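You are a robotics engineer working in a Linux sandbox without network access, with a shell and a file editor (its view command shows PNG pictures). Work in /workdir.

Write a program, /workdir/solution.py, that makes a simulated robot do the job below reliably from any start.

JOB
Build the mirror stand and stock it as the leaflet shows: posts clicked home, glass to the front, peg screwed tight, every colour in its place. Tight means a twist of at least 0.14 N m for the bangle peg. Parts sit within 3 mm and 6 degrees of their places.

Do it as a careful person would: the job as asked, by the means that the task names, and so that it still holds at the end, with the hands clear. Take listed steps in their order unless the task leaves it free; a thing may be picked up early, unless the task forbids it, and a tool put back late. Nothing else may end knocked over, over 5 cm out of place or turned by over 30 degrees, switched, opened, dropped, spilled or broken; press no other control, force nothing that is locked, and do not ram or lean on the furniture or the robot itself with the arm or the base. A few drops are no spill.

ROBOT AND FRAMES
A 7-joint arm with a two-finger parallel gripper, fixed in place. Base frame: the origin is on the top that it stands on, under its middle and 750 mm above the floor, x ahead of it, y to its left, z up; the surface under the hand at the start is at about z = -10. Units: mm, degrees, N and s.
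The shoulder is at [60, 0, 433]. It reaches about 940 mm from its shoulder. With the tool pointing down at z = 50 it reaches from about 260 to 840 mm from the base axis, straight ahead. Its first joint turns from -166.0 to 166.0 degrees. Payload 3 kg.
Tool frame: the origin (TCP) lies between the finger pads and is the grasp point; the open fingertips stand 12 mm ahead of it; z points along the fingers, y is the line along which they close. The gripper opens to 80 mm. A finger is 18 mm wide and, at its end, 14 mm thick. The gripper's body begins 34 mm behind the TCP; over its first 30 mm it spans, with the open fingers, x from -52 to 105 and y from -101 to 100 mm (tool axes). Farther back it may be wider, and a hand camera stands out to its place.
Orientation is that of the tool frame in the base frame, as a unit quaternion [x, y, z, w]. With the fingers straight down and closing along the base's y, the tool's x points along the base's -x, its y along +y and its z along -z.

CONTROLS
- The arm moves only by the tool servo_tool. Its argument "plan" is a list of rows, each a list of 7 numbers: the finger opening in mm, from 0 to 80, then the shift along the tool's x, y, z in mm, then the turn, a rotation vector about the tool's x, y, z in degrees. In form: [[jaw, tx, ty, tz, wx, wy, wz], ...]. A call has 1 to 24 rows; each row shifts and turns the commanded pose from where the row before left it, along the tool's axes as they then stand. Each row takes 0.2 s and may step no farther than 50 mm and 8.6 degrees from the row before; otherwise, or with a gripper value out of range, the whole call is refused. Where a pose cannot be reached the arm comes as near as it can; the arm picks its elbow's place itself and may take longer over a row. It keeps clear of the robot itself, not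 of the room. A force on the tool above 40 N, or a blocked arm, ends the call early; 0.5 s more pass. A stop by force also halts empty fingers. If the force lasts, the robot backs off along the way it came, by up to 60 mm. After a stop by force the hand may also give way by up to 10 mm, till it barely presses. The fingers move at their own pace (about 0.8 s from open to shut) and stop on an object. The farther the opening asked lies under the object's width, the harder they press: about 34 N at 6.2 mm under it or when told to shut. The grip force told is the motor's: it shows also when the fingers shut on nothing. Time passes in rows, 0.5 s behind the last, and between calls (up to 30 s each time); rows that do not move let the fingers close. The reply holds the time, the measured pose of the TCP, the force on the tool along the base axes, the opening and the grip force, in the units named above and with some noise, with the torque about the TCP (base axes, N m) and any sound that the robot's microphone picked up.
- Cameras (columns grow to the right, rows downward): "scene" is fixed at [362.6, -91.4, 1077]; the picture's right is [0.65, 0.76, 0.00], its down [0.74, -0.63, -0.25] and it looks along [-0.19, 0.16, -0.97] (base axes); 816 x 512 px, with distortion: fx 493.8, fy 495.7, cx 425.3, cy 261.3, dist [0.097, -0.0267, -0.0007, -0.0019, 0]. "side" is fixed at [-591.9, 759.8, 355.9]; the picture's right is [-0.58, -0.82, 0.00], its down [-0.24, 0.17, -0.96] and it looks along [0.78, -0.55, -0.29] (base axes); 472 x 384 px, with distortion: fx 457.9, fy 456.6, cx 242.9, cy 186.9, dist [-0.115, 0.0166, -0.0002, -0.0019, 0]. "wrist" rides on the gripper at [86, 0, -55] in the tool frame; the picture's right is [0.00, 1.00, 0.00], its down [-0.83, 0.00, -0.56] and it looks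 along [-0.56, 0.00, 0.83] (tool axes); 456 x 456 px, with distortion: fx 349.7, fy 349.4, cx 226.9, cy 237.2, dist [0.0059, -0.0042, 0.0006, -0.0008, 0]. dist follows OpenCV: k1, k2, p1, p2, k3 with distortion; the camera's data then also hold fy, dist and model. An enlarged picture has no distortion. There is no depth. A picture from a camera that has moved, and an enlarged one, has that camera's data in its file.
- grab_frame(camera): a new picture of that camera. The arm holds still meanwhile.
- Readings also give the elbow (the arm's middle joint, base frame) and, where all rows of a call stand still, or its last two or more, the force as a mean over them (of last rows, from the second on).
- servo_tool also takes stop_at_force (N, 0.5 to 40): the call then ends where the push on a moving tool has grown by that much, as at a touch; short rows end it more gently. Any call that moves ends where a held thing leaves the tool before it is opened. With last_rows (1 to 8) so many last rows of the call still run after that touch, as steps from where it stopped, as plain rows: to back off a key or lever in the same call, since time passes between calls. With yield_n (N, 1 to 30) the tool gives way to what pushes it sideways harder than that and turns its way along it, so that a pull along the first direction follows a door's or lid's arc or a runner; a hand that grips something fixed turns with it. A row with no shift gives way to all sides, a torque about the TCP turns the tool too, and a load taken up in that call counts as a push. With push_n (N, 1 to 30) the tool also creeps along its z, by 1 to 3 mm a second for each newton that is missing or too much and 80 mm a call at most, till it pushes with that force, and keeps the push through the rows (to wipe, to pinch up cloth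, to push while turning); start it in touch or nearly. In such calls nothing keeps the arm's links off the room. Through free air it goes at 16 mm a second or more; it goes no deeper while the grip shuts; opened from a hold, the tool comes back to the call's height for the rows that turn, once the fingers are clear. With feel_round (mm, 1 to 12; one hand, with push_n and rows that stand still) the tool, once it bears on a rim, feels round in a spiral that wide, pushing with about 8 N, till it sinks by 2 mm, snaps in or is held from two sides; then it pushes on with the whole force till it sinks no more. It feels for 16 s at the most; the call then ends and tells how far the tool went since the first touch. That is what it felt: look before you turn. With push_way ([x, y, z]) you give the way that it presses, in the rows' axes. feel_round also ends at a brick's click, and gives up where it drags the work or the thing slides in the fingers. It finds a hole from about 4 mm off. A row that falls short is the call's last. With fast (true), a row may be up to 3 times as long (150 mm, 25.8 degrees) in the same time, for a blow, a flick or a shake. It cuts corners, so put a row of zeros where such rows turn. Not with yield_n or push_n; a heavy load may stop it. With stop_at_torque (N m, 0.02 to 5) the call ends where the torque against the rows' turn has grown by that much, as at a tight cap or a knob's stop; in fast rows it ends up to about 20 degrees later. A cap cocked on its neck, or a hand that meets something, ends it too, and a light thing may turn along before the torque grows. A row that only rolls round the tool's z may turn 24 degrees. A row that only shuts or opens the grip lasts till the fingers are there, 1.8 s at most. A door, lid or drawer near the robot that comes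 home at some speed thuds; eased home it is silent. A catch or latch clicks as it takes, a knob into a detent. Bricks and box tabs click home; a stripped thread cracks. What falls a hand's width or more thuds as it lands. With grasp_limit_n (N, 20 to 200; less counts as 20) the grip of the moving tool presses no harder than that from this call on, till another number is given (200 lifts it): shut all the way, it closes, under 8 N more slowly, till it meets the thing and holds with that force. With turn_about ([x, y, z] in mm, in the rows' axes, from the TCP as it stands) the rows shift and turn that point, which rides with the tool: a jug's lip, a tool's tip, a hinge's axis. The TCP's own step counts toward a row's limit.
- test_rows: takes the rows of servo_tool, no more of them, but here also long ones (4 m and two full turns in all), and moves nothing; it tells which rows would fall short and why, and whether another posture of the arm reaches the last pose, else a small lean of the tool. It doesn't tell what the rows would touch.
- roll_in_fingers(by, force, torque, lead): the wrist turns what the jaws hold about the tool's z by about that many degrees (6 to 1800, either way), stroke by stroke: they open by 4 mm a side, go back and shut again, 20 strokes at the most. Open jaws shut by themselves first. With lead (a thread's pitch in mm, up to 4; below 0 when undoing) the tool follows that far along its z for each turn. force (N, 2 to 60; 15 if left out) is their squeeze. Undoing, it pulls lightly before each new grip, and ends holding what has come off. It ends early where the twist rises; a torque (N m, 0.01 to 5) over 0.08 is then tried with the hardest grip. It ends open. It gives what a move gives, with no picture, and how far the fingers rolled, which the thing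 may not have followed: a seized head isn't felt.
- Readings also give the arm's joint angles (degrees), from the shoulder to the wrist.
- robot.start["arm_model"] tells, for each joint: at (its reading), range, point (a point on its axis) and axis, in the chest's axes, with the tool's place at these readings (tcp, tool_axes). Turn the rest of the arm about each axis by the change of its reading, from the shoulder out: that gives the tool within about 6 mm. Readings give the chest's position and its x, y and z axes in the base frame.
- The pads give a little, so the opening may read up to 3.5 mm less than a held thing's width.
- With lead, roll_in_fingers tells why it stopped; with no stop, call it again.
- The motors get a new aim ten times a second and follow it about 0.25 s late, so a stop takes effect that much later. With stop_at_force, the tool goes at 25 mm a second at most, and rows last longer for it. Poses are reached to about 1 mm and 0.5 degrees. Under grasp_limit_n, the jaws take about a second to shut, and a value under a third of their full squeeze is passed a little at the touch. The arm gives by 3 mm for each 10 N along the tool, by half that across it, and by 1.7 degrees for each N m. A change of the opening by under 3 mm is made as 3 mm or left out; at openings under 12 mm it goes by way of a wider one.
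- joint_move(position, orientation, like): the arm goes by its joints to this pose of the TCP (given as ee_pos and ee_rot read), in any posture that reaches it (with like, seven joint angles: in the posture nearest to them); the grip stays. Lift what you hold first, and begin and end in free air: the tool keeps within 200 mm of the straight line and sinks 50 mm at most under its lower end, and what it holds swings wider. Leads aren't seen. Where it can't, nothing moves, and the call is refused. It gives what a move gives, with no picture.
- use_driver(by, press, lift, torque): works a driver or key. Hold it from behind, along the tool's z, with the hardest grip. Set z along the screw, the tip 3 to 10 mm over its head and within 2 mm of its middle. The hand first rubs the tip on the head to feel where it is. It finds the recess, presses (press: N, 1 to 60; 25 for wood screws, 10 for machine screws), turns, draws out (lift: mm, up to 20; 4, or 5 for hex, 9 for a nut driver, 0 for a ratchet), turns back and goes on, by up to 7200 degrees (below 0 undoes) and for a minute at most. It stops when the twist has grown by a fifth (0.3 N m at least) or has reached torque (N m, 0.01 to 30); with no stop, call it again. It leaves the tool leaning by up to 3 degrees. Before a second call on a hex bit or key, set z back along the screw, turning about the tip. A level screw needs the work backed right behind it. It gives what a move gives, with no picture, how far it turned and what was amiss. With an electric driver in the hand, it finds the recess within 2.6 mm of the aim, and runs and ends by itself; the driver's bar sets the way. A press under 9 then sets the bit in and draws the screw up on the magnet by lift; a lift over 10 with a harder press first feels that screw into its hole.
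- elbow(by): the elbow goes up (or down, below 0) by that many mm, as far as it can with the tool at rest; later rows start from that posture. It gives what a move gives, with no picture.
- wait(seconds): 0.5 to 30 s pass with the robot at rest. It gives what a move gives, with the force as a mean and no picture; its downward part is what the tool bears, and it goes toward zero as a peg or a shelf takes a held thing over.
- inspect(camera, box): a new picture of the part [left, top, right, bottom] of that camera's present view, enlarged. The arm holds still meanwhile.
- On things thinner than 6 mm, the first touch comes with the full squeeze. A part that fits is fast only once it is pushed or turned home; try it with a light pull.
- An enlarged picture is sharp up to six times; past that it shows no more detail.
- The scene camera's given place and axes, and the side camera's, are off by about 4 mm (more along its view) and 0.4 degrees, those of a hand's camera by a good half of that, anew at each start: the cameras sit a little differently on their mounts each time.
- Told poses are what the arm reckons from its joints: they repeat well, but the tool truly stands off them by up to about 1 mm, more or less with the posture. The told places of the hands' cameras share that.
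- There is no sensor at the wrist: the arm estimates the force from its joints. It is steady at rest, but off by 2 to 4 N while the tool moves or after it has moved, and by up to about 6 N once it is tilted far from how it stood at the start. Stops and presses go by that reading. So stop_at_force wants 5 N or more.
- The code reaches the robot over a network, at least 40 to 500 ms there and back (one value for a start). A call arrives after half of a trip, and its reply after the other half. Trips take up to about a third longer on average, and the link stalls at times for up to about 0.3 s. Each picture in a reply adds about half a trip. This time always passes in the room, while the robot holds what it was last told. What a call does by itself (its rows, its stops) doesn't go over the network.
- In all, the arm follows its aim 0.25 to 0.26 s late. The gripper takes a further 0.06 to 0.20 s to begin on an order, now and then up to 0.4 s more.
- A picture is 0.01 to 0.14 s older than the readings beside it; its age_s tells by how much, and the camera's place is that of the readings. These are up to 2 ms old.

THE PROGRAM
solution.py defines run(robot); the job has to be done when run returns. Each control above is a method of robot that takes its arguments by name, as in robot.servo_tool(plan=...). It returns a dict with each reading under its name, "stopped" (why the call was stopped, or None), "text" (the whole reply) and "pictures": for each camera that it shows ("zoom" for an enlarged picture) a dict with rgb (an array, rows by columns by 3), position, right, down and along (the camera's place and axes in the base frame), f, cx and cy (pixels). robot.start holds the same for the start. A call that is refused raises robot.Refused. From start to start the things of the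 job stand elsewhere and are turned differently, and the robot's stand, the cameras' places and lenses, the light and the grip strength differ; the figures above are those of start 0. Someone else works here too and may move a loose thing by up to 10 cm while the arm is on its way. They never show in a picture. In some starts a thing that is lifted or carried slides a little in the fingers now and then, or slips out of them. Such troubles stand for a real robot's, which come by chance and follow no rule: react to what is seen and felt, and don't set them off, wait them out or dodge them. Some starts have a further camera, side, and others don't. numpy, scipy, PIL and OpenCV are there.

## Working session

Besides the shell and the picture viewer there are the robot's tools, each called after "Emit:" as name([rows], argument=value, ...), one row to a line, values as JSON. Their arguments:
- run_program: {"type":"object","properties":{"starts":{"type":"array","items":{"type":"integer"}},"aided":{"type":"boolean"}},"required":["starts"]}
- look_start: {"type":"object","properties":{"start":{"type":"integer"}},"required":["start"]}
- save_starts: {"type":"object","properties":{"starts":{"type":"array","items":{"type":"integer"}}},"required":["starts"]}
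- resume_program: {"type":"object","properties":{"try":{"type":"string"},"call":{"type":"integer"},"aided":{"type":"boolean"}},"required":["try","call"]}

Start 0 reads:
clock: 0.0
ee_pos: [107.9, 409.2, 274.0]
ee_rot: [0.0, 1.0, -0.001, 0.0]
force: [0.0, 0.0, 0.0]
torque: [0.0, 0.0, 0.0]
grip_width: 80.0
grip_force: 0.0
joint angles: [76.3, -6.8, 7.2, 153.5, 1.6, 33.4, 82.2]
elbow: [60.2, 45.1, 756.9]
chest position: [-0.2, 0.1, 433.0]
chest axes: [[1.0, 0.0, 0.0], [0.0, 1.0, 0.0], [0.0, 0.0, 1.0]]
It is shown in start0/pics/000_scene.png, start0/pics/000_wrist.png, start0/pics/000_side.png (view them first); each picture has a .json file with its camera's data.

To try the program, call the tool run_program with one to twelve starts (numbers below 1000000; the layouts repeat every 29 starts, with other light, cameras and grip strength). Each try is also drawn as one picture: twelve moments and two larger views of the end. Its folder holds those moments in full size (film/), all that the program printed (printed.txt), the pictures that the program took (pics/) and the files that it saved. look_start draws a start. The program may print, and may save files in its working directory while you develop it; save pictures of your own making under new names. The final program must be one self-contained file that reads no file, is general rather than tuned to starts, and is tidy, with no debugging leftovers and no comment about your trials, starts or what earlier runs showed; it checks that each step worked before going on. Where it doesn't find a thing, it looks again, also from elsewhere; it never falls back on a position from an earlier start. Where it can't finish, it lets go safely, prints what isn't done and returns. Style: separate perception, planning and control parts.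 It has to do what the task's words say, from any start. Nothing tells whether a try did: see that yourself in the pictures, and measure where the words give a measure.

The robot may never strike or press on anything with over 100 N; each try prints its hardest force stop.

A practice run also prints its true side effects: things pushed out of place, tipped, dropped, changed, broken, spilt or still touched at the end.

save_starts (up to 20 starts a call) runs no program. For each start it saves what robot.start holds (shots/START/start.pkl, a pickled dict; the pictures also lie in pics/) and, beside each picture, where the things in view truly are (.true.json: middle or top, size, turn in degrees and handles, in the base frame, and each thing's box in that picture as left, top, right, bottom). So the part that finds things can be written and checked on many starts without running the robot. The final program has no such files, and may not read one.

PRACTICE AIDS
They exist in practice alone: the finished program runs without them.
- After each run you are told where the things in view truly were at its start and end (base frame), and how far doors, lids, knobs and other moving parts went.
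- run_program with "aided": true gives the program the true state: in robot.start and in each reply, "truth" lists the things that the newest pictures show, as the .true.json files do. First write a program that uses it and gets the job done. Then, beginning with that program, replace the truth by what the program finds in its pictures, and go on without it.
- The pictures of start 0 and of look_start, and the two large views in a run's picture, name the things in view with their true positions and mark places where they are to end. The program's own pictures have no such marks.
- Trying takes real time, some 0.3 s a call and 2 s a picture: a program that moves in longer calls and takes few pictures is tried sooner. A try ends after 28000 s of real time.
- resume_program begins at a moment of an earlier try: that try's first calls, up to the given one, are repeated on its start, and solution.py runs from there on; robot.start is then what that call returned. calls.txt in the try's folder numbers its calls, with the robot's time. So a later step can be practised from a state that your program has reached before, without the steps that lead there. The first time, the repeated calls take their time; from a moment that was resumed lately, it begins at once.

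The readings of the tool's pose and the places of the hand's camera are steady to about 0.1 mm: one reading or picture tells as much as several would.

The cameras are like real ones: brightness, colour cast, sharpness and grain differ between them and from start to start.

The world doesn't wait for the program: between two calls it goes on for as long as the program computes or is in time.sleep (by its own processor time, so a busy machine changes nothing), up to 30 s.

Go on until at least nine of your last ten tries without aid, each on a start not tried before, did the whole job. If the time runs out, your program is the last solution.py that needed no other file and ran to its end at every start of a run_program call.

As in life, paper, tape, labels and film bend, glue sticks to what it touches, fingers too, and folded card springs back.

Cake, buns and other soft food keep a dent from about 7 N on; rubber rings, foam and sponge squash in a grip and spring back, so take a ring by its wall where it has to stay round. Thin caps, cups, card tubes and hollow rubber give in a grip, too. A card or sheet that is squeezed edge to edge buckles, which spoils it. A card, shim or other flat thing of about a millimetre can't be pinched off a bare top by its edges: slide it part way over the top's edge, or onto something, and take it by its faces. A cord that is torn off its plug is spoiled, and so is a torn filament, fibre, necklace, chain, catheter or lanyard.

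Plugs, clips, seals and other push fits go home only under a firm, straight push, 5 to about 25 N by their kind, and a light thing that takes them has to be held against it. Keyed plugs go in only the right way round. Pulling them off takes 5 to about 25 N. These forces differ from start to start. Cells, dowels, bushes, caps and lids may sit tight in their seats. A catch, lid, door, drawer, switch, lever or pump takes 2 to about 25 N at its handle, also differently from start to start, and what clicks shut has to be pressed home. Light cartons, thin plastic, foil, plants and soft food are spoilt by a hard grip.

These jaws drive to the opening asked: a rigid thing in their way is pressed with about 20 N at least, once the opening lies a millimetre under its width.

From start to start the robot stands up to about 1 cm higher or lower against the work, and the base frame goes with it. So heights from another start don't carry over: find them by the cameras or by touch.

```bash
cd /workdir; ls -laR . | head -50; for f in start0/pics/*.json; do echo $f; cat $f; echo; done; nproc; free -g; python3 -V
```

```text
.:
total 16
drwxr-xr-x  4 agent agent 4096 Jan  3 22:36 .
drwxr-xr-x 22 root  root  4096 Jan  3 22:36 ..
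drwxr-xr-x  2 agent agent 4096 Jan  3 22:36 pics
drwxr-xr-x  3 agent agent 4096 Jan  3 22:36 start0

./pics:
total 8
drwxr-xr-x 2 agent agent 4096 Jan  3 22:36 .
drwxr-xr-x 4 agent agent 4096 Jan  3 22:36 ..

./start0:
total 12
drwxr-xr-x 3 agent agent 4096 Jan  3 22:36 .
drwxr-xr-x 4 agent agent 4096 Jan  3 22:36 ..
drwxr-xr-x 2 agent agent 4096 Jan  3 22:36 pics

./start0/pics:
total 980
drwxr-xr-x 2 agent agent   4096 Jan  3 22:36 .
drwxr-xr-x 3 agent agent   4096 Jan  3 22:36 ..
-rw-r--r-- 1 agent agent    273 Jan  1  1970 000_scene.json
-rw-r--r-- 1 agent agent 465917 Jan  1  1970 000_scene.png
-rw-r--r-- 1 agent agent    276 Jan  1  1970 000_side.json
-rw-r--r-- 1 agent agent 243653 Jan  1  1970 000_side.png
-rw-r--r-- 1 agent agent    271 Jan  1  1970 000_wrist.json
-rw-r--r-- 1 agent agent 270321 Jan  1  1970 000_wrist.png
start0/pics/000_scene.json
{"position": [362.6, -91.4, 1077.0], "right": [0.6486, 0.7611, 0.0], "down": [0.7365, -0.6277, -0.2523], "along": [-0.192, 0.1636, -0.9677], "f": 493.8, "cx": 425.3, "cy": 261.3, "fy": 495.7, "dist": [0.097, -0.0267, -0.0007, -0.0019, 0], "model": "radial", "age_s": 0.088}
start0/pics/000_side.json
{"position": [-591.9, 759.8, 355.9], "right": [-0.5779, -0.8161, 0.0], "down": [-0.2397, 0.1697, -0.9559], "along": [0.7801, -0.5525, -0.2937], "f": 457.9, "cx": 242.9, "cy": 186.9, "fy": 456.6, "dist": [-0.115, 0.0166, -0.0002, -0.0019, 0], "model": "radial", "age_s": 0.085}
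start0/pics/000_wrist.json
{"position": [23.1, 408.6, 328.2], "right": [0.0001, 1.0, -0.0017], "down": [0.8274, 0.0009, 0.5616], "along": [0.5616, -0.0014, -0.8274], "f": 349.7, "cx": 226.9, "cy": 237.2, "fy": 349.4, "dist": [0.0059, -0.0042, 0.0006, -0.0008, 0], "model": "radial", "age_s": 0.044}
2
               total        used        free      shared  buff/cache   available
Mem:               3           0           3           0           0           3
Swap:              0           0           0
Python 3.13.15
```

View /workdir/start0/pics/000_scene.png

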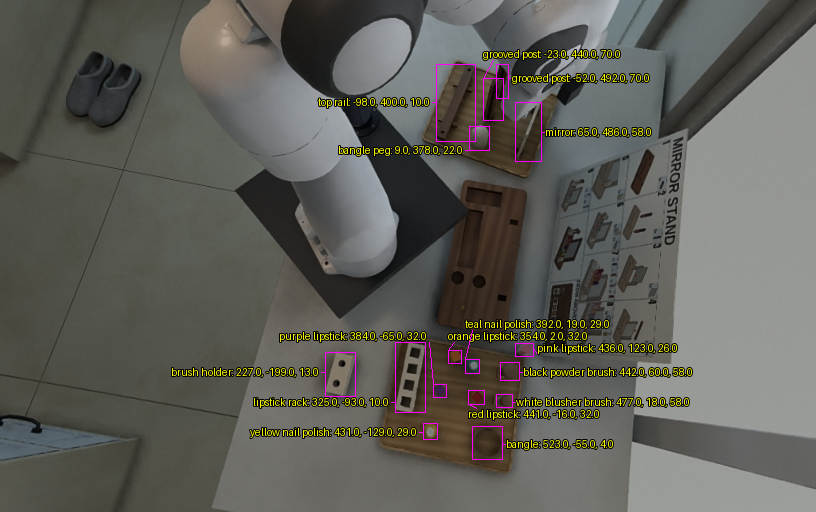

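View /workdir/start0/pics/000_wrist.png

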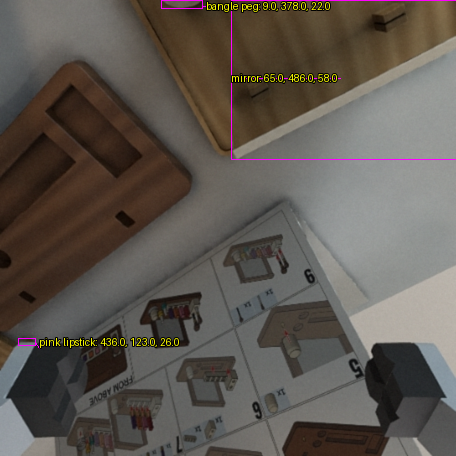

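View /workdir/start0/pics/000_side.png

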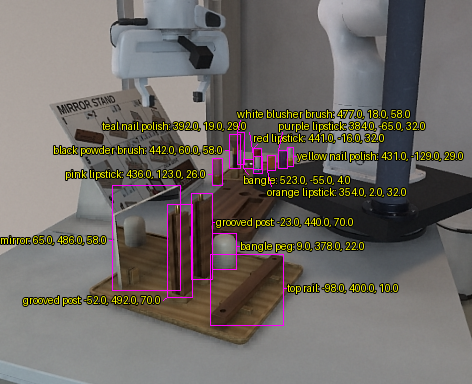

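Emit:
save_starts(starts=[0,1,2,3,4,5,6,7,8,9,10,11,12,13,14,15,16,17,18,19])

```text
shots/0: start.pkl, pics/000_scene.true.json, pics/000_wrist.true.json, pics/000_side.true.json
shots/1: start.pkl, pics/000_scene.true.json, pics/000_wrist.true.json, pics/000_side.true.json
shots/2: start.pkl, pics/000_scene.true.json, pics/000_wrist.true.json, pics/000_side.true.json
shots/3: start.pkl, pics/000_scene.true.json, pics/000_wrist.true.json, pics/000_side.true.json
shots/4: start.pkl, pics/000_scene.true.json, pics/000_wrist.true.json, pics/000_side.true.json
shots/5: start.pkl, pics/000_scene.true.json, pics/000_wrist.true.json, pics/000_side.true.json
shots/6: start.pkl, pics/000_scene.true.json, pics/000_wrist.true.json, pics/000_side.true.json
shots/7: start.pkl, pics/000_scene.true.json, pics/000_wrist.true.json, pics/000_side.true.json
shots/8: start.pkl, pics/000_scene.true.json, pics/000_wrist.true.json, pics/000_side.true.json
shots/9: start.pkl, pics/000_scene.true.json, pics/000_wrist.true.json, pics/000_side.true.json
shots/10: start.pkl, pics/000_scene.true.json, pics/000_wrist.true.json, pics/000_side.true.json
shots/11: start.pkl, pics/000_scene.true.json, pics/000_wrist.true.json, pics/000_side.true.json
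shots/12: start.pkl, pics/000_scene.true.json, pics/000_wrist.true.json, pics/000_side.true.json
shots/13: start.pkl, pics/000_scene.true.json, pics/000_wrist.true.json, pics/000_side.true.json
shots/14: start.pkl, pics/000_scene.true.json, pics/000_wrist.true.json, pics/000_side.true.json
shots/15: start.pkl, pics/000_scene.true.json, pics/000_wrist.true.json, pics/000_side.true.json
shots/16: start.pkl, pics/000_scene.true.json, pics/000_wrist.true.json, pics/000_side.true.json
shots/17: start.pkl, pics/000_scene.true.json, pics/000_wrist.true.json, pics/000_side.true.json
shots/18: start.pkl, pics/000_scene.true.json, pics/000_wrist.true.json, pics/000_side.true.json
shots/19: start.pkl, pics/000_scene.true.json, pics/000_wrist.true.json, pics/000_side.true.json
```

Emit:
save_starts(starts=[20,21,22,23,24,25,26,27,28,29,30,31,32,33,34,35,36,37,38,39])

```text
shots/20: start.pkl, pics/000_scene.true.json, pics/000_wrist.true.json, pics/000_side.true.json
shots/21: start.pkl, pics/000_scene.true.json, pics/000_wrist.true.json, pics/000_side.true.json
shots/22: start.pkl, pics/000_scene.true.json, pics/000_wrist.true.json, pics/000_side.true.json
shots/23: start.pkl, pics/000_scene.true.json, pics/000_wrist.true.json, pics/000_side.true.json
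shots/24: start.pkl, pics/000_scene.true.json, pics/000_wrist.true.json, pics/000_side.true.json
shots/25: start.pkl, pics/000_scene.true.json, pics/000_wrist.true.json, pics/000_side.true.json
shots/26: start.pkl, pics/000_scene.true.json, pics/000_wrist.true.json, pics/000_side.true.json
shots/27: start.pkl, pics/000_scene.true.json, pics/000_wrist.true.json, pics/000_side.true.json
shots/28: start.pkl, pics/000_scene.true.json, pics/000_wrist.true.json, pics/000_side.true.json
shots/29: start.pkl, pics/000_scene.true.json, pics/000_wrist.true.json, pics/000_side.true.json
shots/30: start.pkl, pics/000_scene.true.json, pics/000_wrist.true.json, pics/000_side.true.json
shots/31: start.pkl, pics/000_scene.true.json, pics/000_wrist.true.json, pics/000_side.true.json
shots/32: start.pkl, pics/000_scene.true.json, pics/000_wrist.true.json, pics/000_side.true.json
shots/33: start.pkl, pics/000_scene.true.json, pics/000_wrist.true.json, pics/000_side.true.json
shots/34: start.pkl, pics/000_scene.true.json, pics/000_wrist.true.json, pics/000_side.true.json
shots/35: start.pkl, pics/000_scene.true.json, pics/000_wrist.true.json, pics/000_side.true.json
shots/36: start.pkl, pics/000_scene.true.json, pics/000_wrist.true.json, pics/000_side.true.json
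shots/37: start.pkl, pics/000_scene.true.json, pics/000_wrist.true.json, pics/000_side.true.json
shots/38: start.pkl, pics/000_scene.true.json, pics/000_wrist.true.json, pics/000_side.true.json
shots/39: start.pkl, pics/000_scene.true.json, pics/000_wrist.true.json, pics/000_side.true.json
```

```bash
cd /workdir; ls shots/0 shots/0/pics; cat shots/0/pics/000_scene.true.json; echo; python3 -c "
import pickle
s=pickle.load(open('shots/0/start.pkl','rb'))
for k,v in s.items():
    if k=='pictures':
        for c,p in v.items(): print(c,{kk:(vv if kk!='rgb' else vv.shape) for kk,vv in p.items()})
    else: print(k,v)
"; python3 -c "import cv2,scipy,numpy;print(cv2.__version__,scipy.__version__,numpy.__version__)"; pip list 2>/dev/null; which gcc g++ cc
```

```text
shots/0:
pics
start.pkl

shots/0/pics:
000_scene.json
000_scene.png
000_scene.true.json
000_side.json
000_side.png
000_side.true.json
000_wrist.json
000_wrist.png
000_wrist.true.json
{"time_s": 0.0, "things": [{"name": "mirror", "centre": [65.0, 486.0, 58.0], "size": [164.0, 6.0, 124.0], "yaw": -62.0, "tilt": 0, "foot_top_z": [-4.0, 120.0], "box": [515, 102, 541, 161]}, {"name": "top rail", "centre": [-98.0, 400.0, 10.0], "size": [204.0, 22.0, 12.0], "yaw": -62.0, "tilt": 0, "foot_top_z": [4.0, 16.0], "box": [436, 64, 475, 141]}, {"name": "bangle", "centre": [523.0, -55.0, 4.0], "size": [60.0, 60.0, 16.0], "yaw": -51.0, "tilt": 0, "foot_top_z": [-4.0, 12.0], "box": [472, 426, 502, 459]}, {"name": "lipstick rack", "centre": [325.0, -93.0, 10.0], "size": [136.0, 36.0, 28.0], "yaw": -51.0, "tilt": 0, "foot_top_z": [-4.0, 24.0], "box": [395, 342, 425, 412]}, {"name": "brush holder", "centre": [227.0, -199.0, 13.0], "size": [36.0, 80.0, 45.0], "yaw": 37.0, "tilt": 0, "foot_top_z": [-10.0, 35.0], "box": [325, 352, 355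, 396]}, {"name": "red lipstick", "centre": [441.0, -16.0, 32.0], "size": [19.0, 19.0, 72.0], "yaw": -85.0, "tilt": 0, "foot_top_z": [-4.0, 68.0], "box": [468, 390, 484, 404]}, {"name": "pink lipstick", "centre": [436.0, 123.0, 26.0], "size": [19.0, 19.0, 72.0], "yaw": 117.0, "tilt": 0, "foot_top_z": [-10.0, 62.0], "box": [515, 343, 533, 356]}, {"name": "orange lipstick", "centre": [354.0, 2.0, 32.0], "size": [19.0, 19.0, 72.0], "yaw": 160.0, "tilt": 0, "foot_top_z": [-4.0, 68.0], "box": [448, 350, 461, 363]}, {"name": "purple lipstick", "centre": [384.0, -65.0, 32.0], "size": [19.0, 19.0, 72.0], "yaw": -104.0, "tilt": 0, "foot_top_z": [-4.0, 68.0], "box": [433, 384, 446, 397]}, {"name": "teal nail polish", "centre": [392.0, 19.0, 29.0], "size": [28.0, 28.0, 66.0], "yaw": -51.0, "tilt": 0, "foot_top_z": [-4.0, 62.0], "box": [465, 359, 479, 373]}, {"name": "yellow nail polish", "centre": [431.0, -129.0, 29.0], "size": [28.0, 28.0, 66.0], "yaw": 7.0, "tilt": 0, "foot_top_z": [-4.0, 62.0], "box": [423, 423, 437, 439]}, {"name": "black powder brush", "centre": [442.0, 60.0, 58.0], "size": [32.0, 32.0, 123.0], "yaw": -51.0, "tilt": 0, "foot_top_z": [-4.0, 119.0], "box": [500, 362, 519, 380]}, {"name": "white blusher brush", "centre": [477.0, 18.0, 58.0], "size": [22.0, 22.0, 123.0], "yaw": -51.0, "tilt": 0, "foot_top_z": [-4.0, 119.0], "box": [496, 394, 512, 407]}, {"name": "grooved post", "centre": [-52.0, 492.0, 70.0], "size": [22.0, 22.0, 148.0], "yaw": -62.0, "tilt": 0, "foot_top_z": [-4.0, 144.0], "box": [496, 64, 508, 98]}, {"name": "grooved post", "centre": [-23.0, 440.0, 70.0], "size": [22.0, 22.0, 148.0], "yaw": -62.0, "tilt": 0, "foot_top_z": [-4.0, 144.0], "box": [483, 78, 503, 120]}, {"name": "bangle peg", "centre": [9.0, 378.0, 22.0], "size": [40.0, 40.0, 52.0],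 "yaw": 118.0, "tilt": 0, "foot_top_z": [-4.0, 48.0], "box": [469, 126, 489, 150]}]}
stopped None
text clock: 0.0
ee_pos: [107.9, 409.2, 274.0]
ee_rot: [0.0, 1.0, -0.001, 0.0]
force: [0.0, 0.0, 0.0]
torque: [0.0, 0.0, 0.0]
grip_width: 80.0
grip_force: 0.0
joint angles: [76.3, -6.8, 7.2, 153.5, 1.6, 33.4, 82.2]
elbow: [60.2, 45.1, 756.9]
chest position: [-0.2, 0.1, 433.0]
chest axes: [[1.0, 0.0, 0.0], [0.0, 1.0, 0.0], [0.0, 0.0, 1.0]]
clock 0.0
ee_pos [107.9, 409.2, 274.0]
ee_rot [0.0, 1.0, -0.001, 0.0]
force [0.0, 0.0, 0.0]
torque [0.0, 0.0, 0.0]
grip_width 80.0
grip_force 0.0
joint angles [76.3, -6.8, 7.2, 153.5, 1.6, 33.4, 82.2]
elbow [60.2, 45.1, 756.9]
chest position [-0.2, 0.1, 433.0]
chest axes [[1.0, 0.0, 0.0], [0.0, 1.0, 0.0], [0.0, 0.0, 1.0]]
scene {'position': array([ 362.6,  -91.4, 1077. ]), 'right': array([0.6486, 0.7611, 0.    ]), 'down': array([ 0.7365, -0.6277, -0.2523]), 'along': array([-0.192 ,  0.1636, -0.9677]), 'f': 493.8, 'cx': 425.3, 'cy': 261.3, 'fy': 495.7, 'dist': array([ 0.097 , -0.0267, -0.0007, -0.0019,  0.    ]), 'model': 'radial', 'age_s': 0.088, 'rgb': (512, 816, 3)}
wrist {'position': array([ 23.1, 408.6, 328.2]), 'right': array([ 1.0e-04,  1.0e+00, -1.7e-03]), 'down': array([0.8274, 0.0009, 0.5616]), 'along': array([ 0.5616, -0.0014, -0.8274]), 'f': 349.7, 'cx': 226.9, 'cy': 237.2, 'fy': 349.4, 'dist': array([ 0.0059, -0.0042,  0.0006, -0.0008,  0.    ]), 'model': 'radial', 'age_s': 0.044, 'rgb': (456, 456, 3)}
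side {'position': array([-591.9,  759.8,  355.9]), 'right': array([-0.5779, -0.8161,  0.    ]), 'down': array([-0.2397,  0.1697, -0.9559]), 'along': array([ 0.7801, -0.5525, -0.2937]), 'f': 457.9, 'cx': 242.9, 'cy': 186.9, 'fy': 456.6, 'dist': array([-0.115 ,  0.0166, -0.0002, -0.0019,  0.    ]), 'model': 'radial', 'age_s': 0.085, 'rgb': (384, 472, 3)}
arm_model {'at': [76.3, -6.84, 7.23, 153.48, 1.58, 33.4, 82.19], 'range': [[-164.0, 164.0], [-99.0, 99.0], [-164.0, 164.0], [6.0, 174.0], [-164.0, 164.0], [-33.0, 179.0], [-209.0, 119.0]], 'point': [[60.0, 0.0, 0.0], [60.0, 0.0, 0.0], [51.1, -36.6, 313.8], [60.2, 44.8, 323.5], [96.1, 322.4, 47.9], [96.1, 322.4, 47.9], [108.1, 409.4, -59.2]], 'axis': [[0.0, 0.0, 1.0], [-0.9715, 0.2369, 0.0], [-0.0282, -0.1157, 0.9929], [-0.9934, 0.1135, -0.015], [0.0748, 0.5441, -0.8357], [-0.9907, 0.1363, 0.0001], [-0.0003, -0.0014, -1.0]], 'slides': [False, False, False, False, False, False, False], 'tcp': [108.0, 409.2, -159.2], 'tool_axes': [[-1.0, 0.0005, 0.0003], [0.0005, 1.0, -0.0014], [-0.0003, -0.0014, -1.0]]}
4.12.0 1.16.1 2.3.5which: no gcc in (/usr/local/sbin:/usr/local/bin:/usr/sbin:/usr/bin:/sbin:/bin)
which: no g++ in (/usr/local/sbin:/usr/local/bin:/usr/sbin:/usr/bin:/sbin:/bin)
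which: no cc in (/usr/local/sbin:/usr/local/bin:/usr/sbin:/usr/bin:/sbin:/bin)
```

View /workdir/dev/v/a.png

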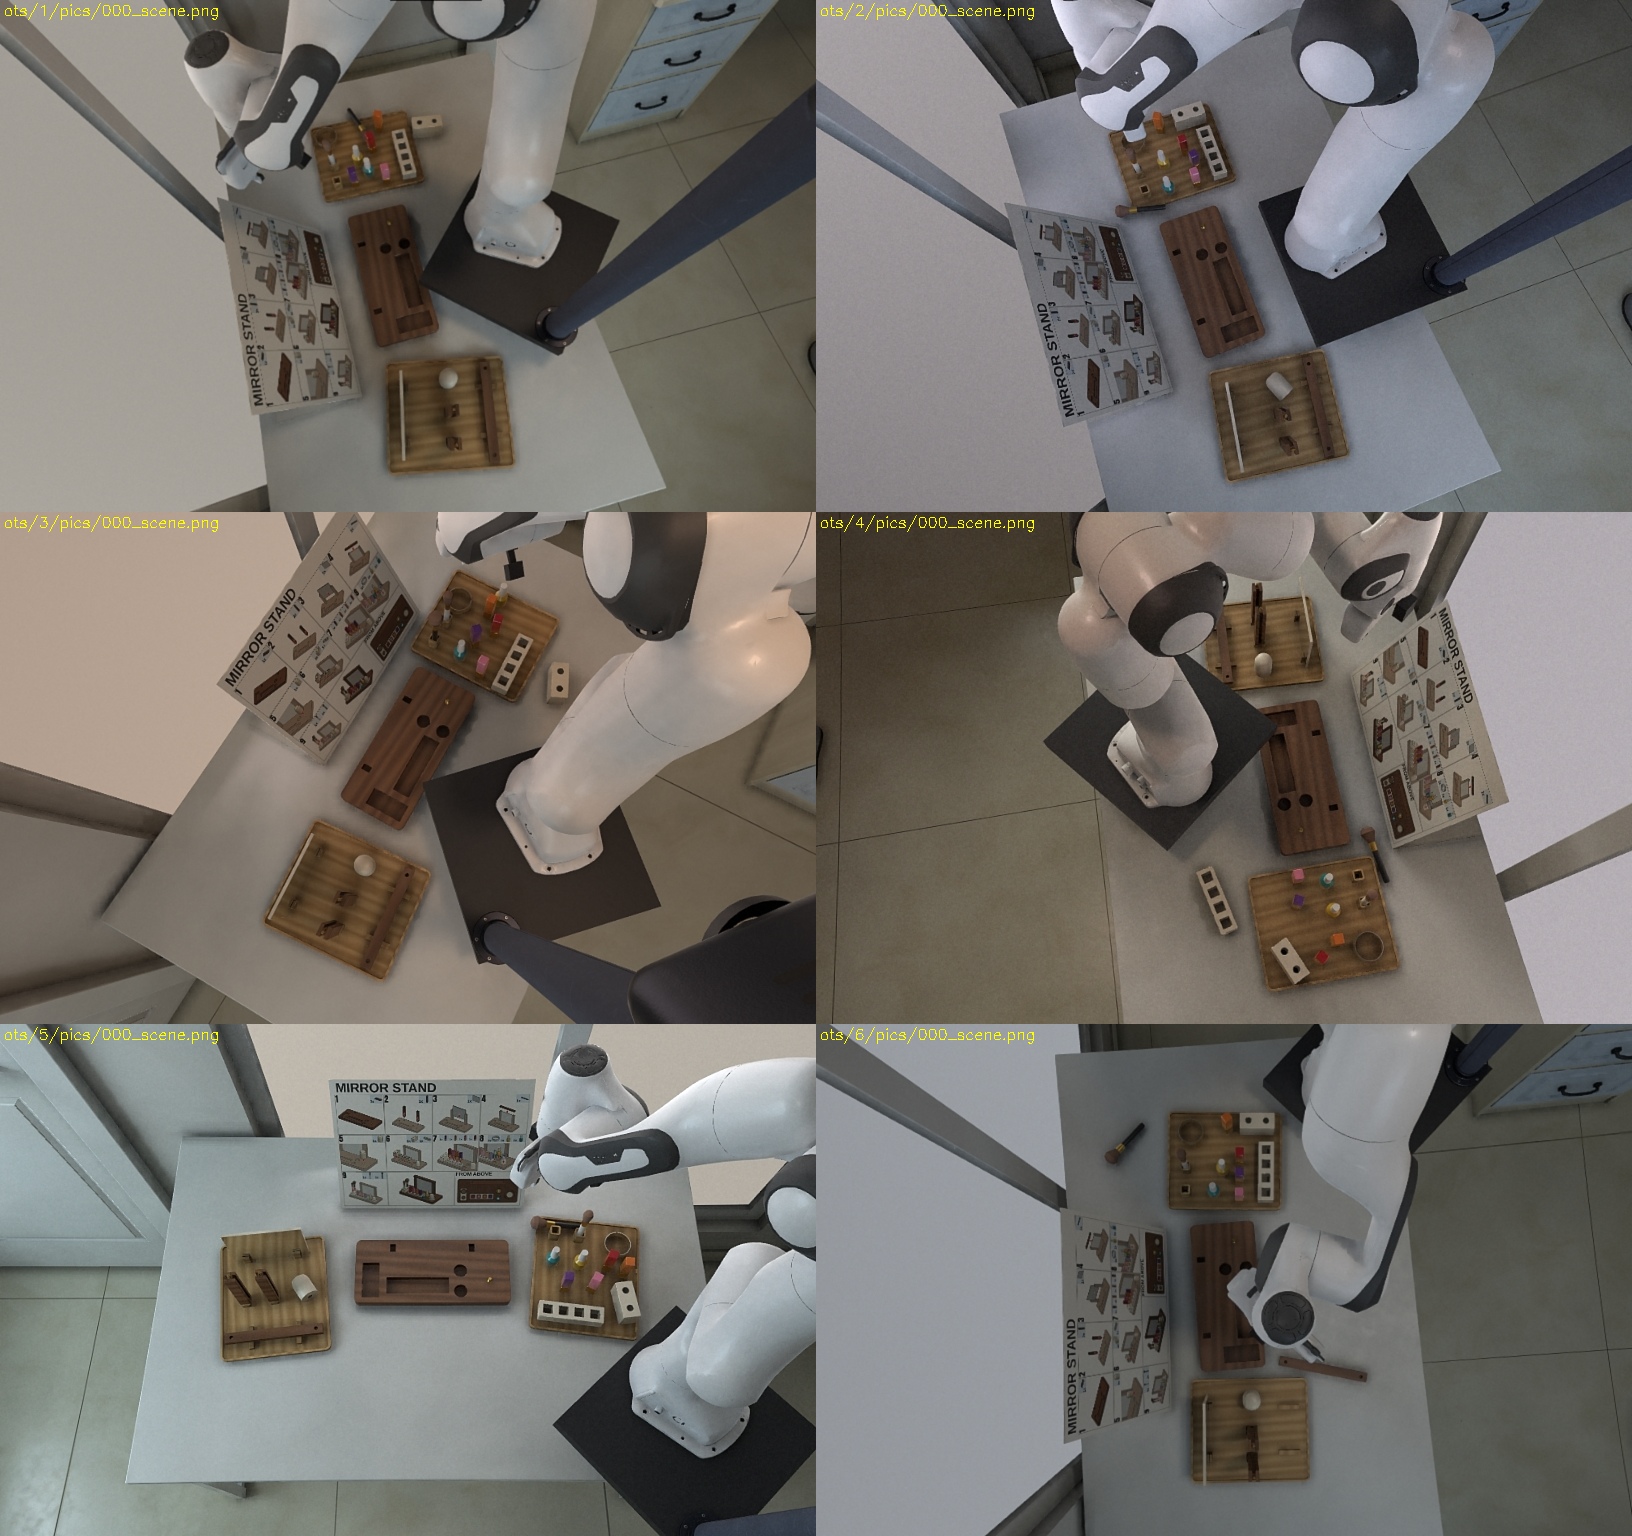

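View /workdir/dev/v/b.png

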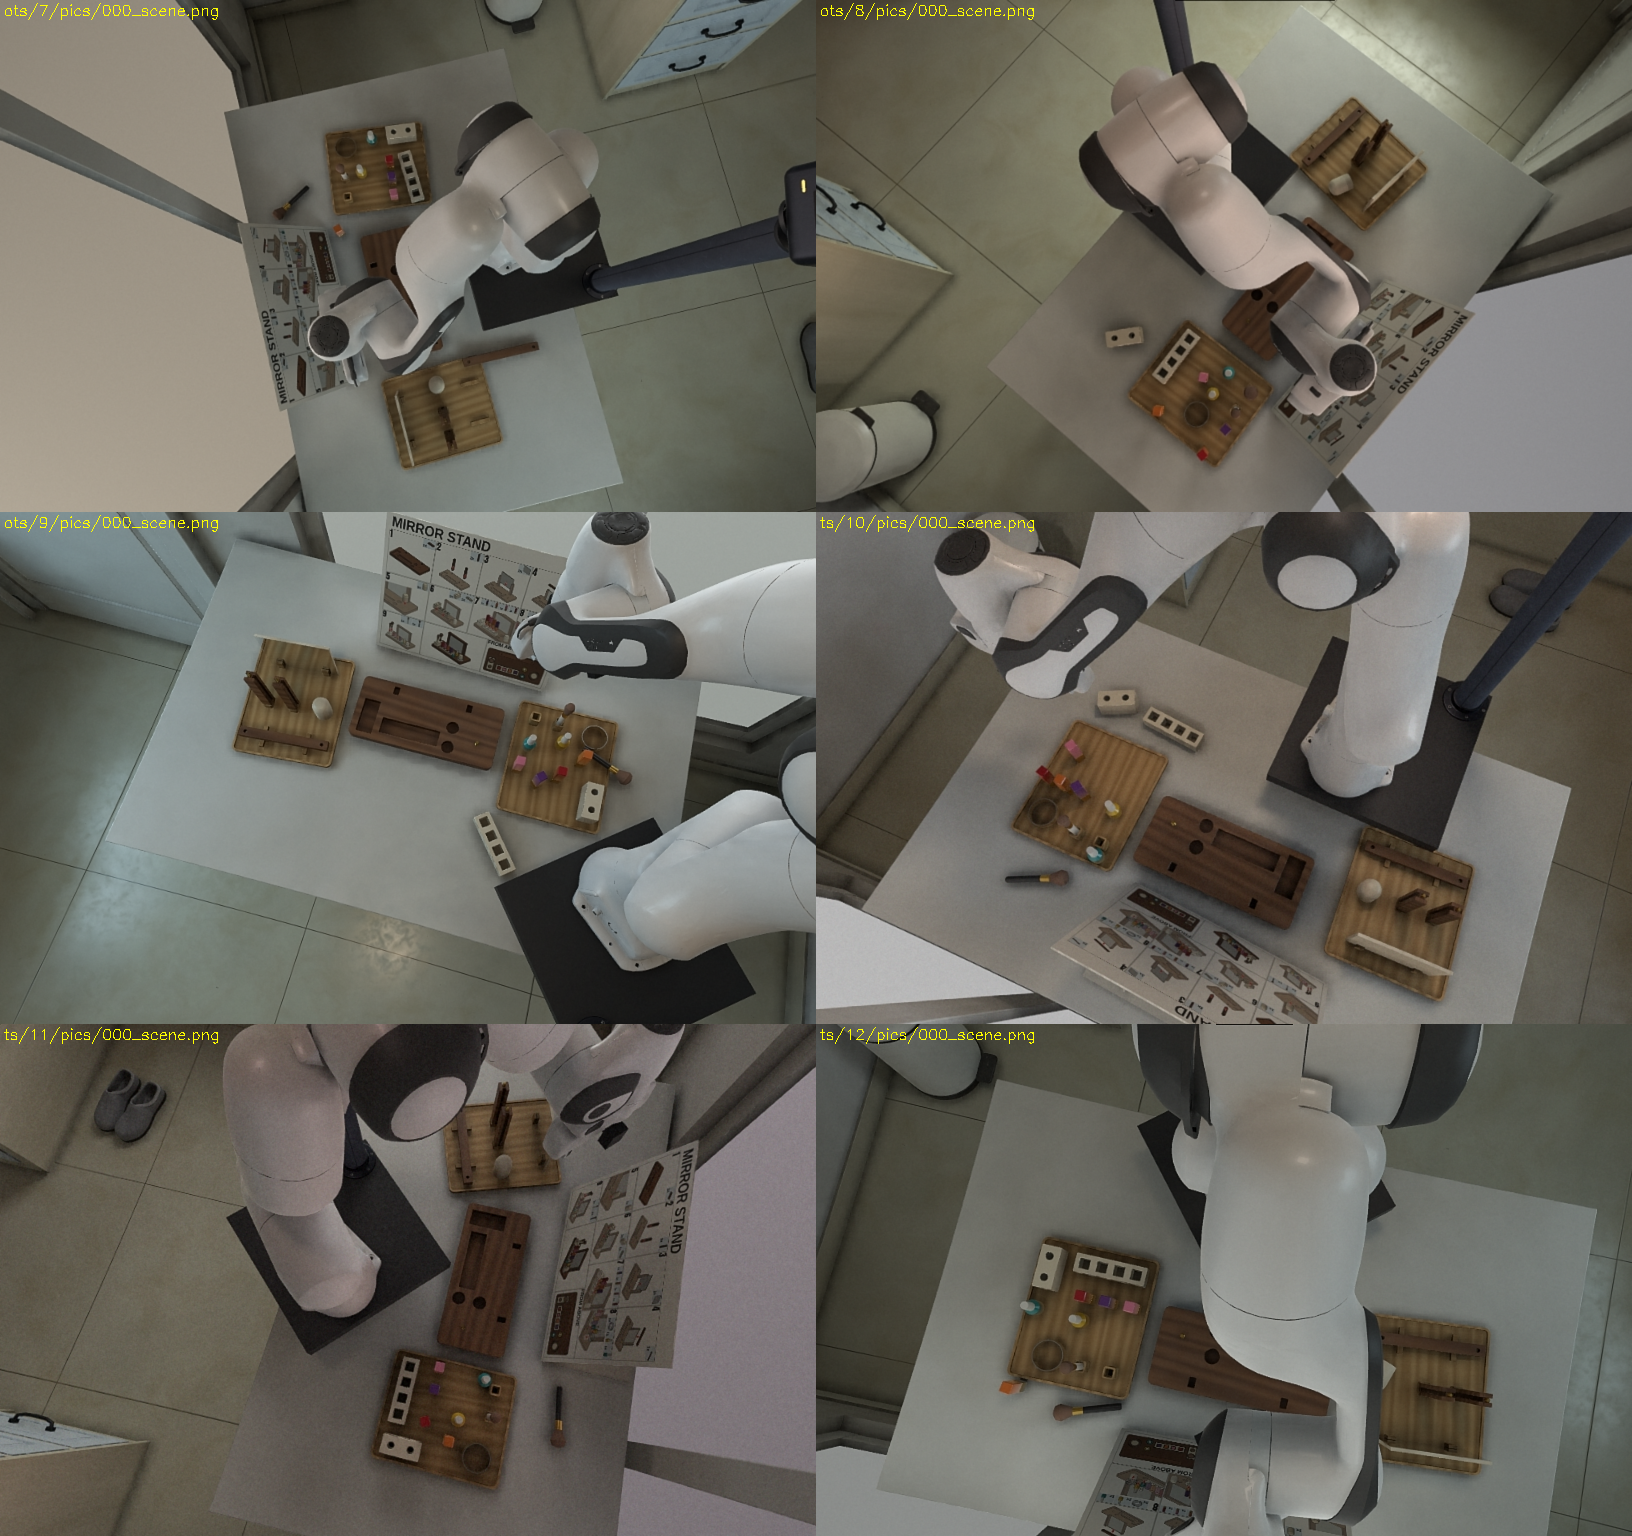

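View /workdir/dev/v/c.png

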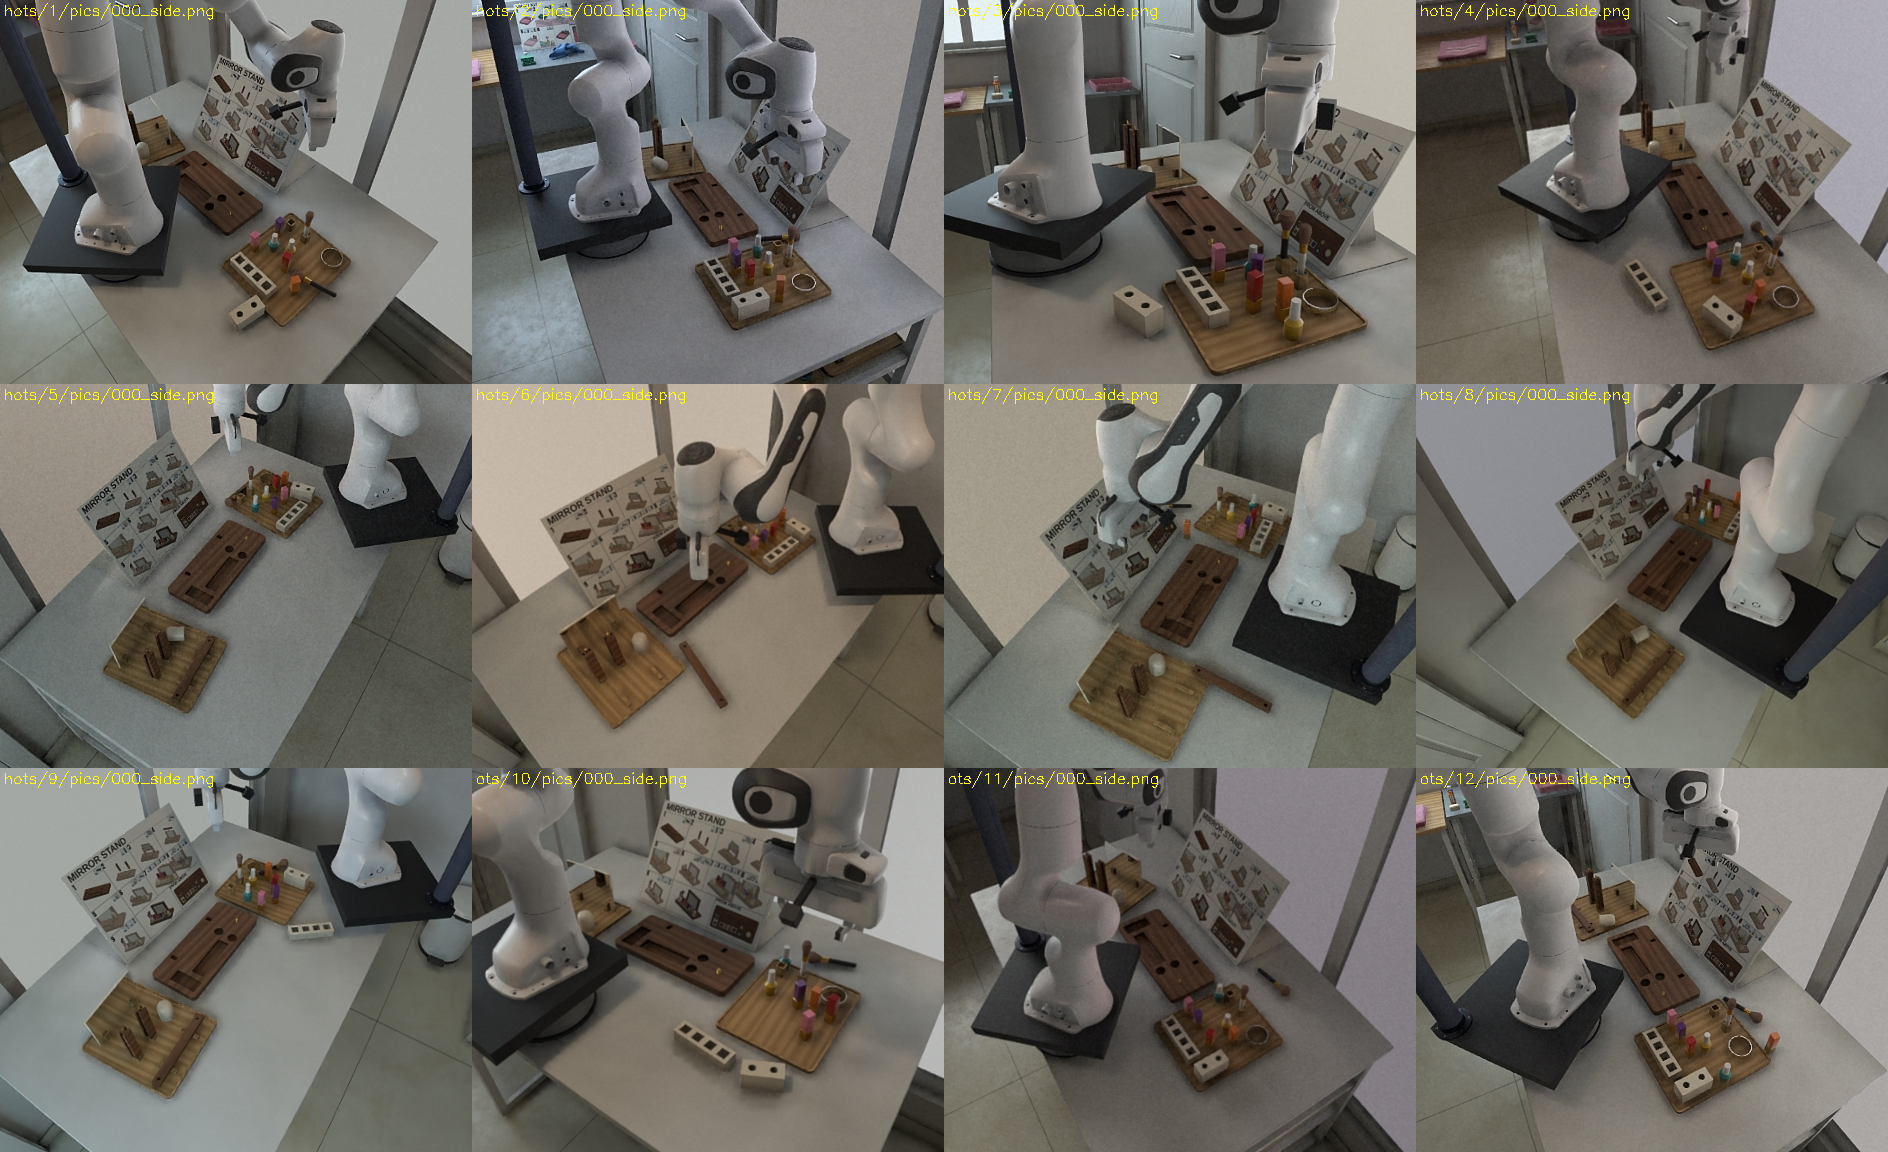

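View /workdir/dev/v/d.png

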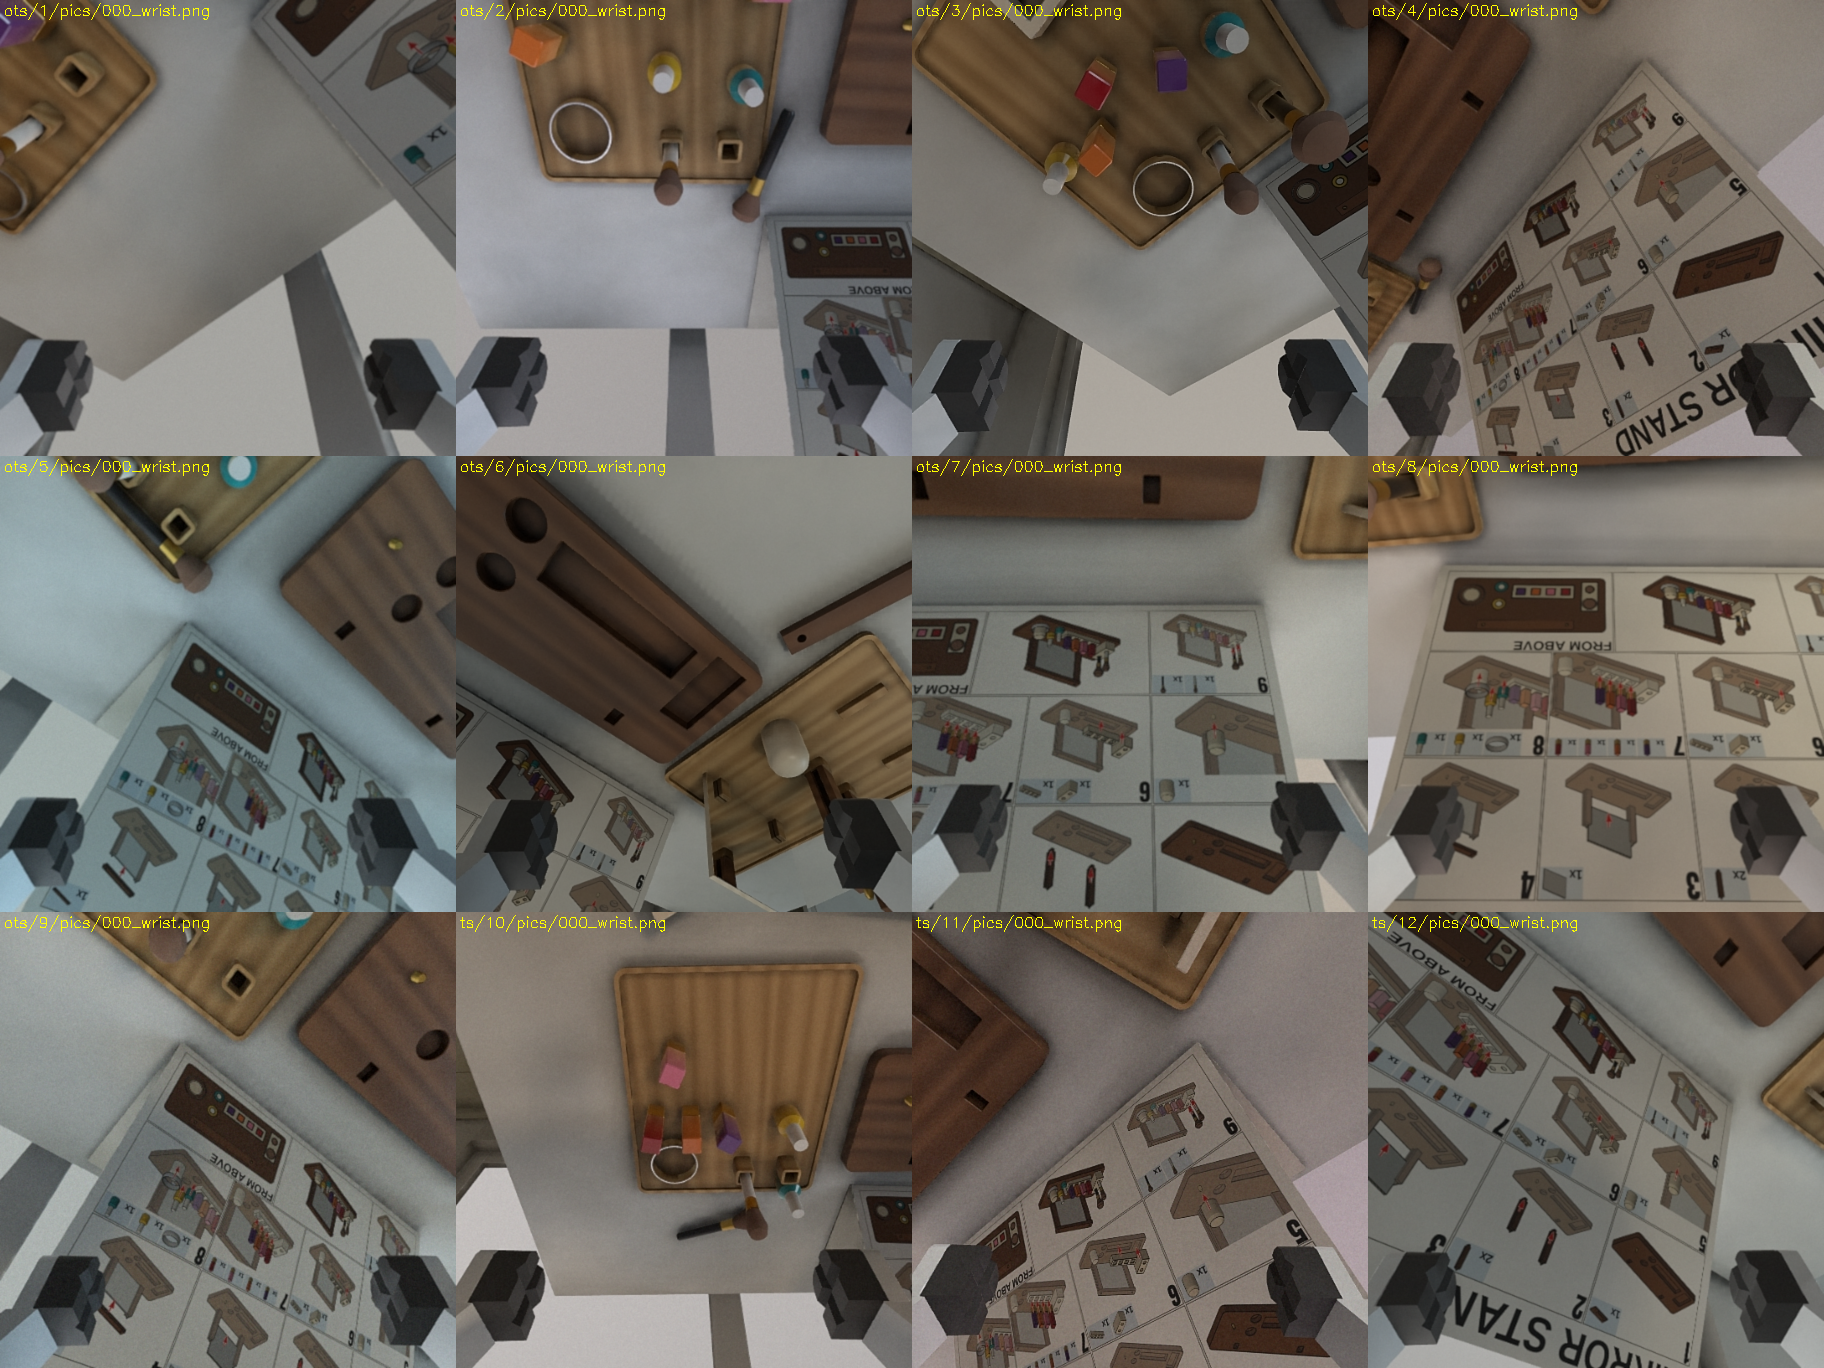

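```bash
cd /workdir; python3 dev/mont.py dev/v/a.png 3 0.8 shots/{13,14,15,16,17,18,19,20,21}/pics/000_scene.png;python3 dev/mont.py dev/v/b.png 3 0.8 shots/{22,23,24,25,26,27,28,29,30}/pics/000_scene.png
cat > dev/tr.py <<'E'
import json,glob,pickle
def truth(s):
    out=[]
    for c in ('scene','side','wrist'):
        try: T=json.load(open(f'/workdir/shots/{s}/pics/000_{c}.true.json'))['things']
        except Exception: continue
        for t in T:
            if not any(o['name']==t['name'] and o['centre']==t['centre'] for o in out): out.append(t)
    return out
E
cd dev; python3 -c "
from tr import *
import collections
D=collections.defaultdict(list)
for s in range(31):
    T=truth(s)
    for t in T: D[t['name']].append((s,t))
for n,L in D.items():
    print(n,len(L),set(tuple(t['size']) for s,t in L),set(k for s,t in L for k in t))
    print('   tilts',[(s,t['tilt']) for s,t in L if t['tilt']])
"
```

```text
mirror 31 {(164.0, 6.0, 124.0)} {'box', 'size', 'centre', 'foot_top_z', 'tilt', 'yaw', 'name'}
   tilts []
top rail 31 {(204.0, 22.0, 12.0)} {'box', 'size', 'centre', 'foot_top_z', 'tilt', 'yaw', 'name'}
   tilts [(7, 4)]
bangle 31 {(60.0, 60.0, 16.0)} {'box', 'size', 'centre', 'foot_top_z', 'tilt', 'yaw', 'name'}
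   tilts []
lipstick rack 31 {(136.0, 36.0, 28.0)} {'box', 'size', 'centre', 'foot_top_z', 'tilt', 'yaw', 'name'}
   tilts []
brush holder 31 {(36.0, 80.0, 45.0)} {'box', 'size', 'centre', 'foot_top_z', 'tilt', 'yaw', 'name'}
   tilts []
red lipstick 31 {(19.0, 19.0, 72.0)} {'box', 'size', 'centre', 'foot_top_z', 'tilt', 'yaw', 'name'}
   tilts []
pink lipstick 31 {(19.0, 19.0, 72.0)} {'box', 'size', 'centre', 'foot_top_z', 'tilt', 'yaw', 'name'}
   tilts []
orange lipstick 31 {(19.0, 19.0, 72.0)} {'box', 'size', 'centre', 'foot_top_z', 'tilt', 'yaw', 'name'}
   tilts []
purple lipstick 31 {(19.0, 19.0, 72.0)} {'box', 'size', 'centre', 'foot_top_z', 'tilt', 'yaw', 'name'}
   tilts []
teal nail polish 31 {(28.0, 28.0, 66.0)} {'box', 'size', 'centre', 'foot_top_z', 'tilt', 'yaw', 'name'}
   tilts []
yellow nail polish 31 {(28.0, 28.0, 66.0)} {'box', 'size', 'centre', 'foot_top_z', 'tilt', 'yaw', 'name'}
   tilts []
black powder brush 31 {(32.0, 32.0, 123.0)} {'box', 'size', 'centre', 'foot_top_z', 'tilt', 'yaw', 'name'}
   tilts [(1, 86), (2, 92), (4, 85), (5, 83), (6, 85), (7, 85), (9, 91), (10, 85), (11, 85), (12, 85), (15, 85), (17, 85), (18, 85), (19, 89), (20, 85), (22, 92), (24, 91), (25, 85), (26, 85), (27, 84), (28, 85), (30, 86)]
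white blusher brush 31 {(22.0, 22.0, 123.0)} {'box', 'size', 'centre', 'foot_top_z', 'tilt', 'yaw', 'name'}
   tilts []
grooved post 62 {(22.0, 22.0, 148.0)} {'box', 'size', 'centre', 'foot_top_z', 'tilt', 'yaw', 'name'}
   tilts []
bangle peg 31 {(40.0, 40.0, 52.0)} {'box', 'size', 'centre', 'foot_top_z', 'tilt', 'yaw', 'name'}
   tilts [(2, 90), (5, 90), (8, 90), (12, 90), (20, 90), (25, 90), (26, 90)]
```

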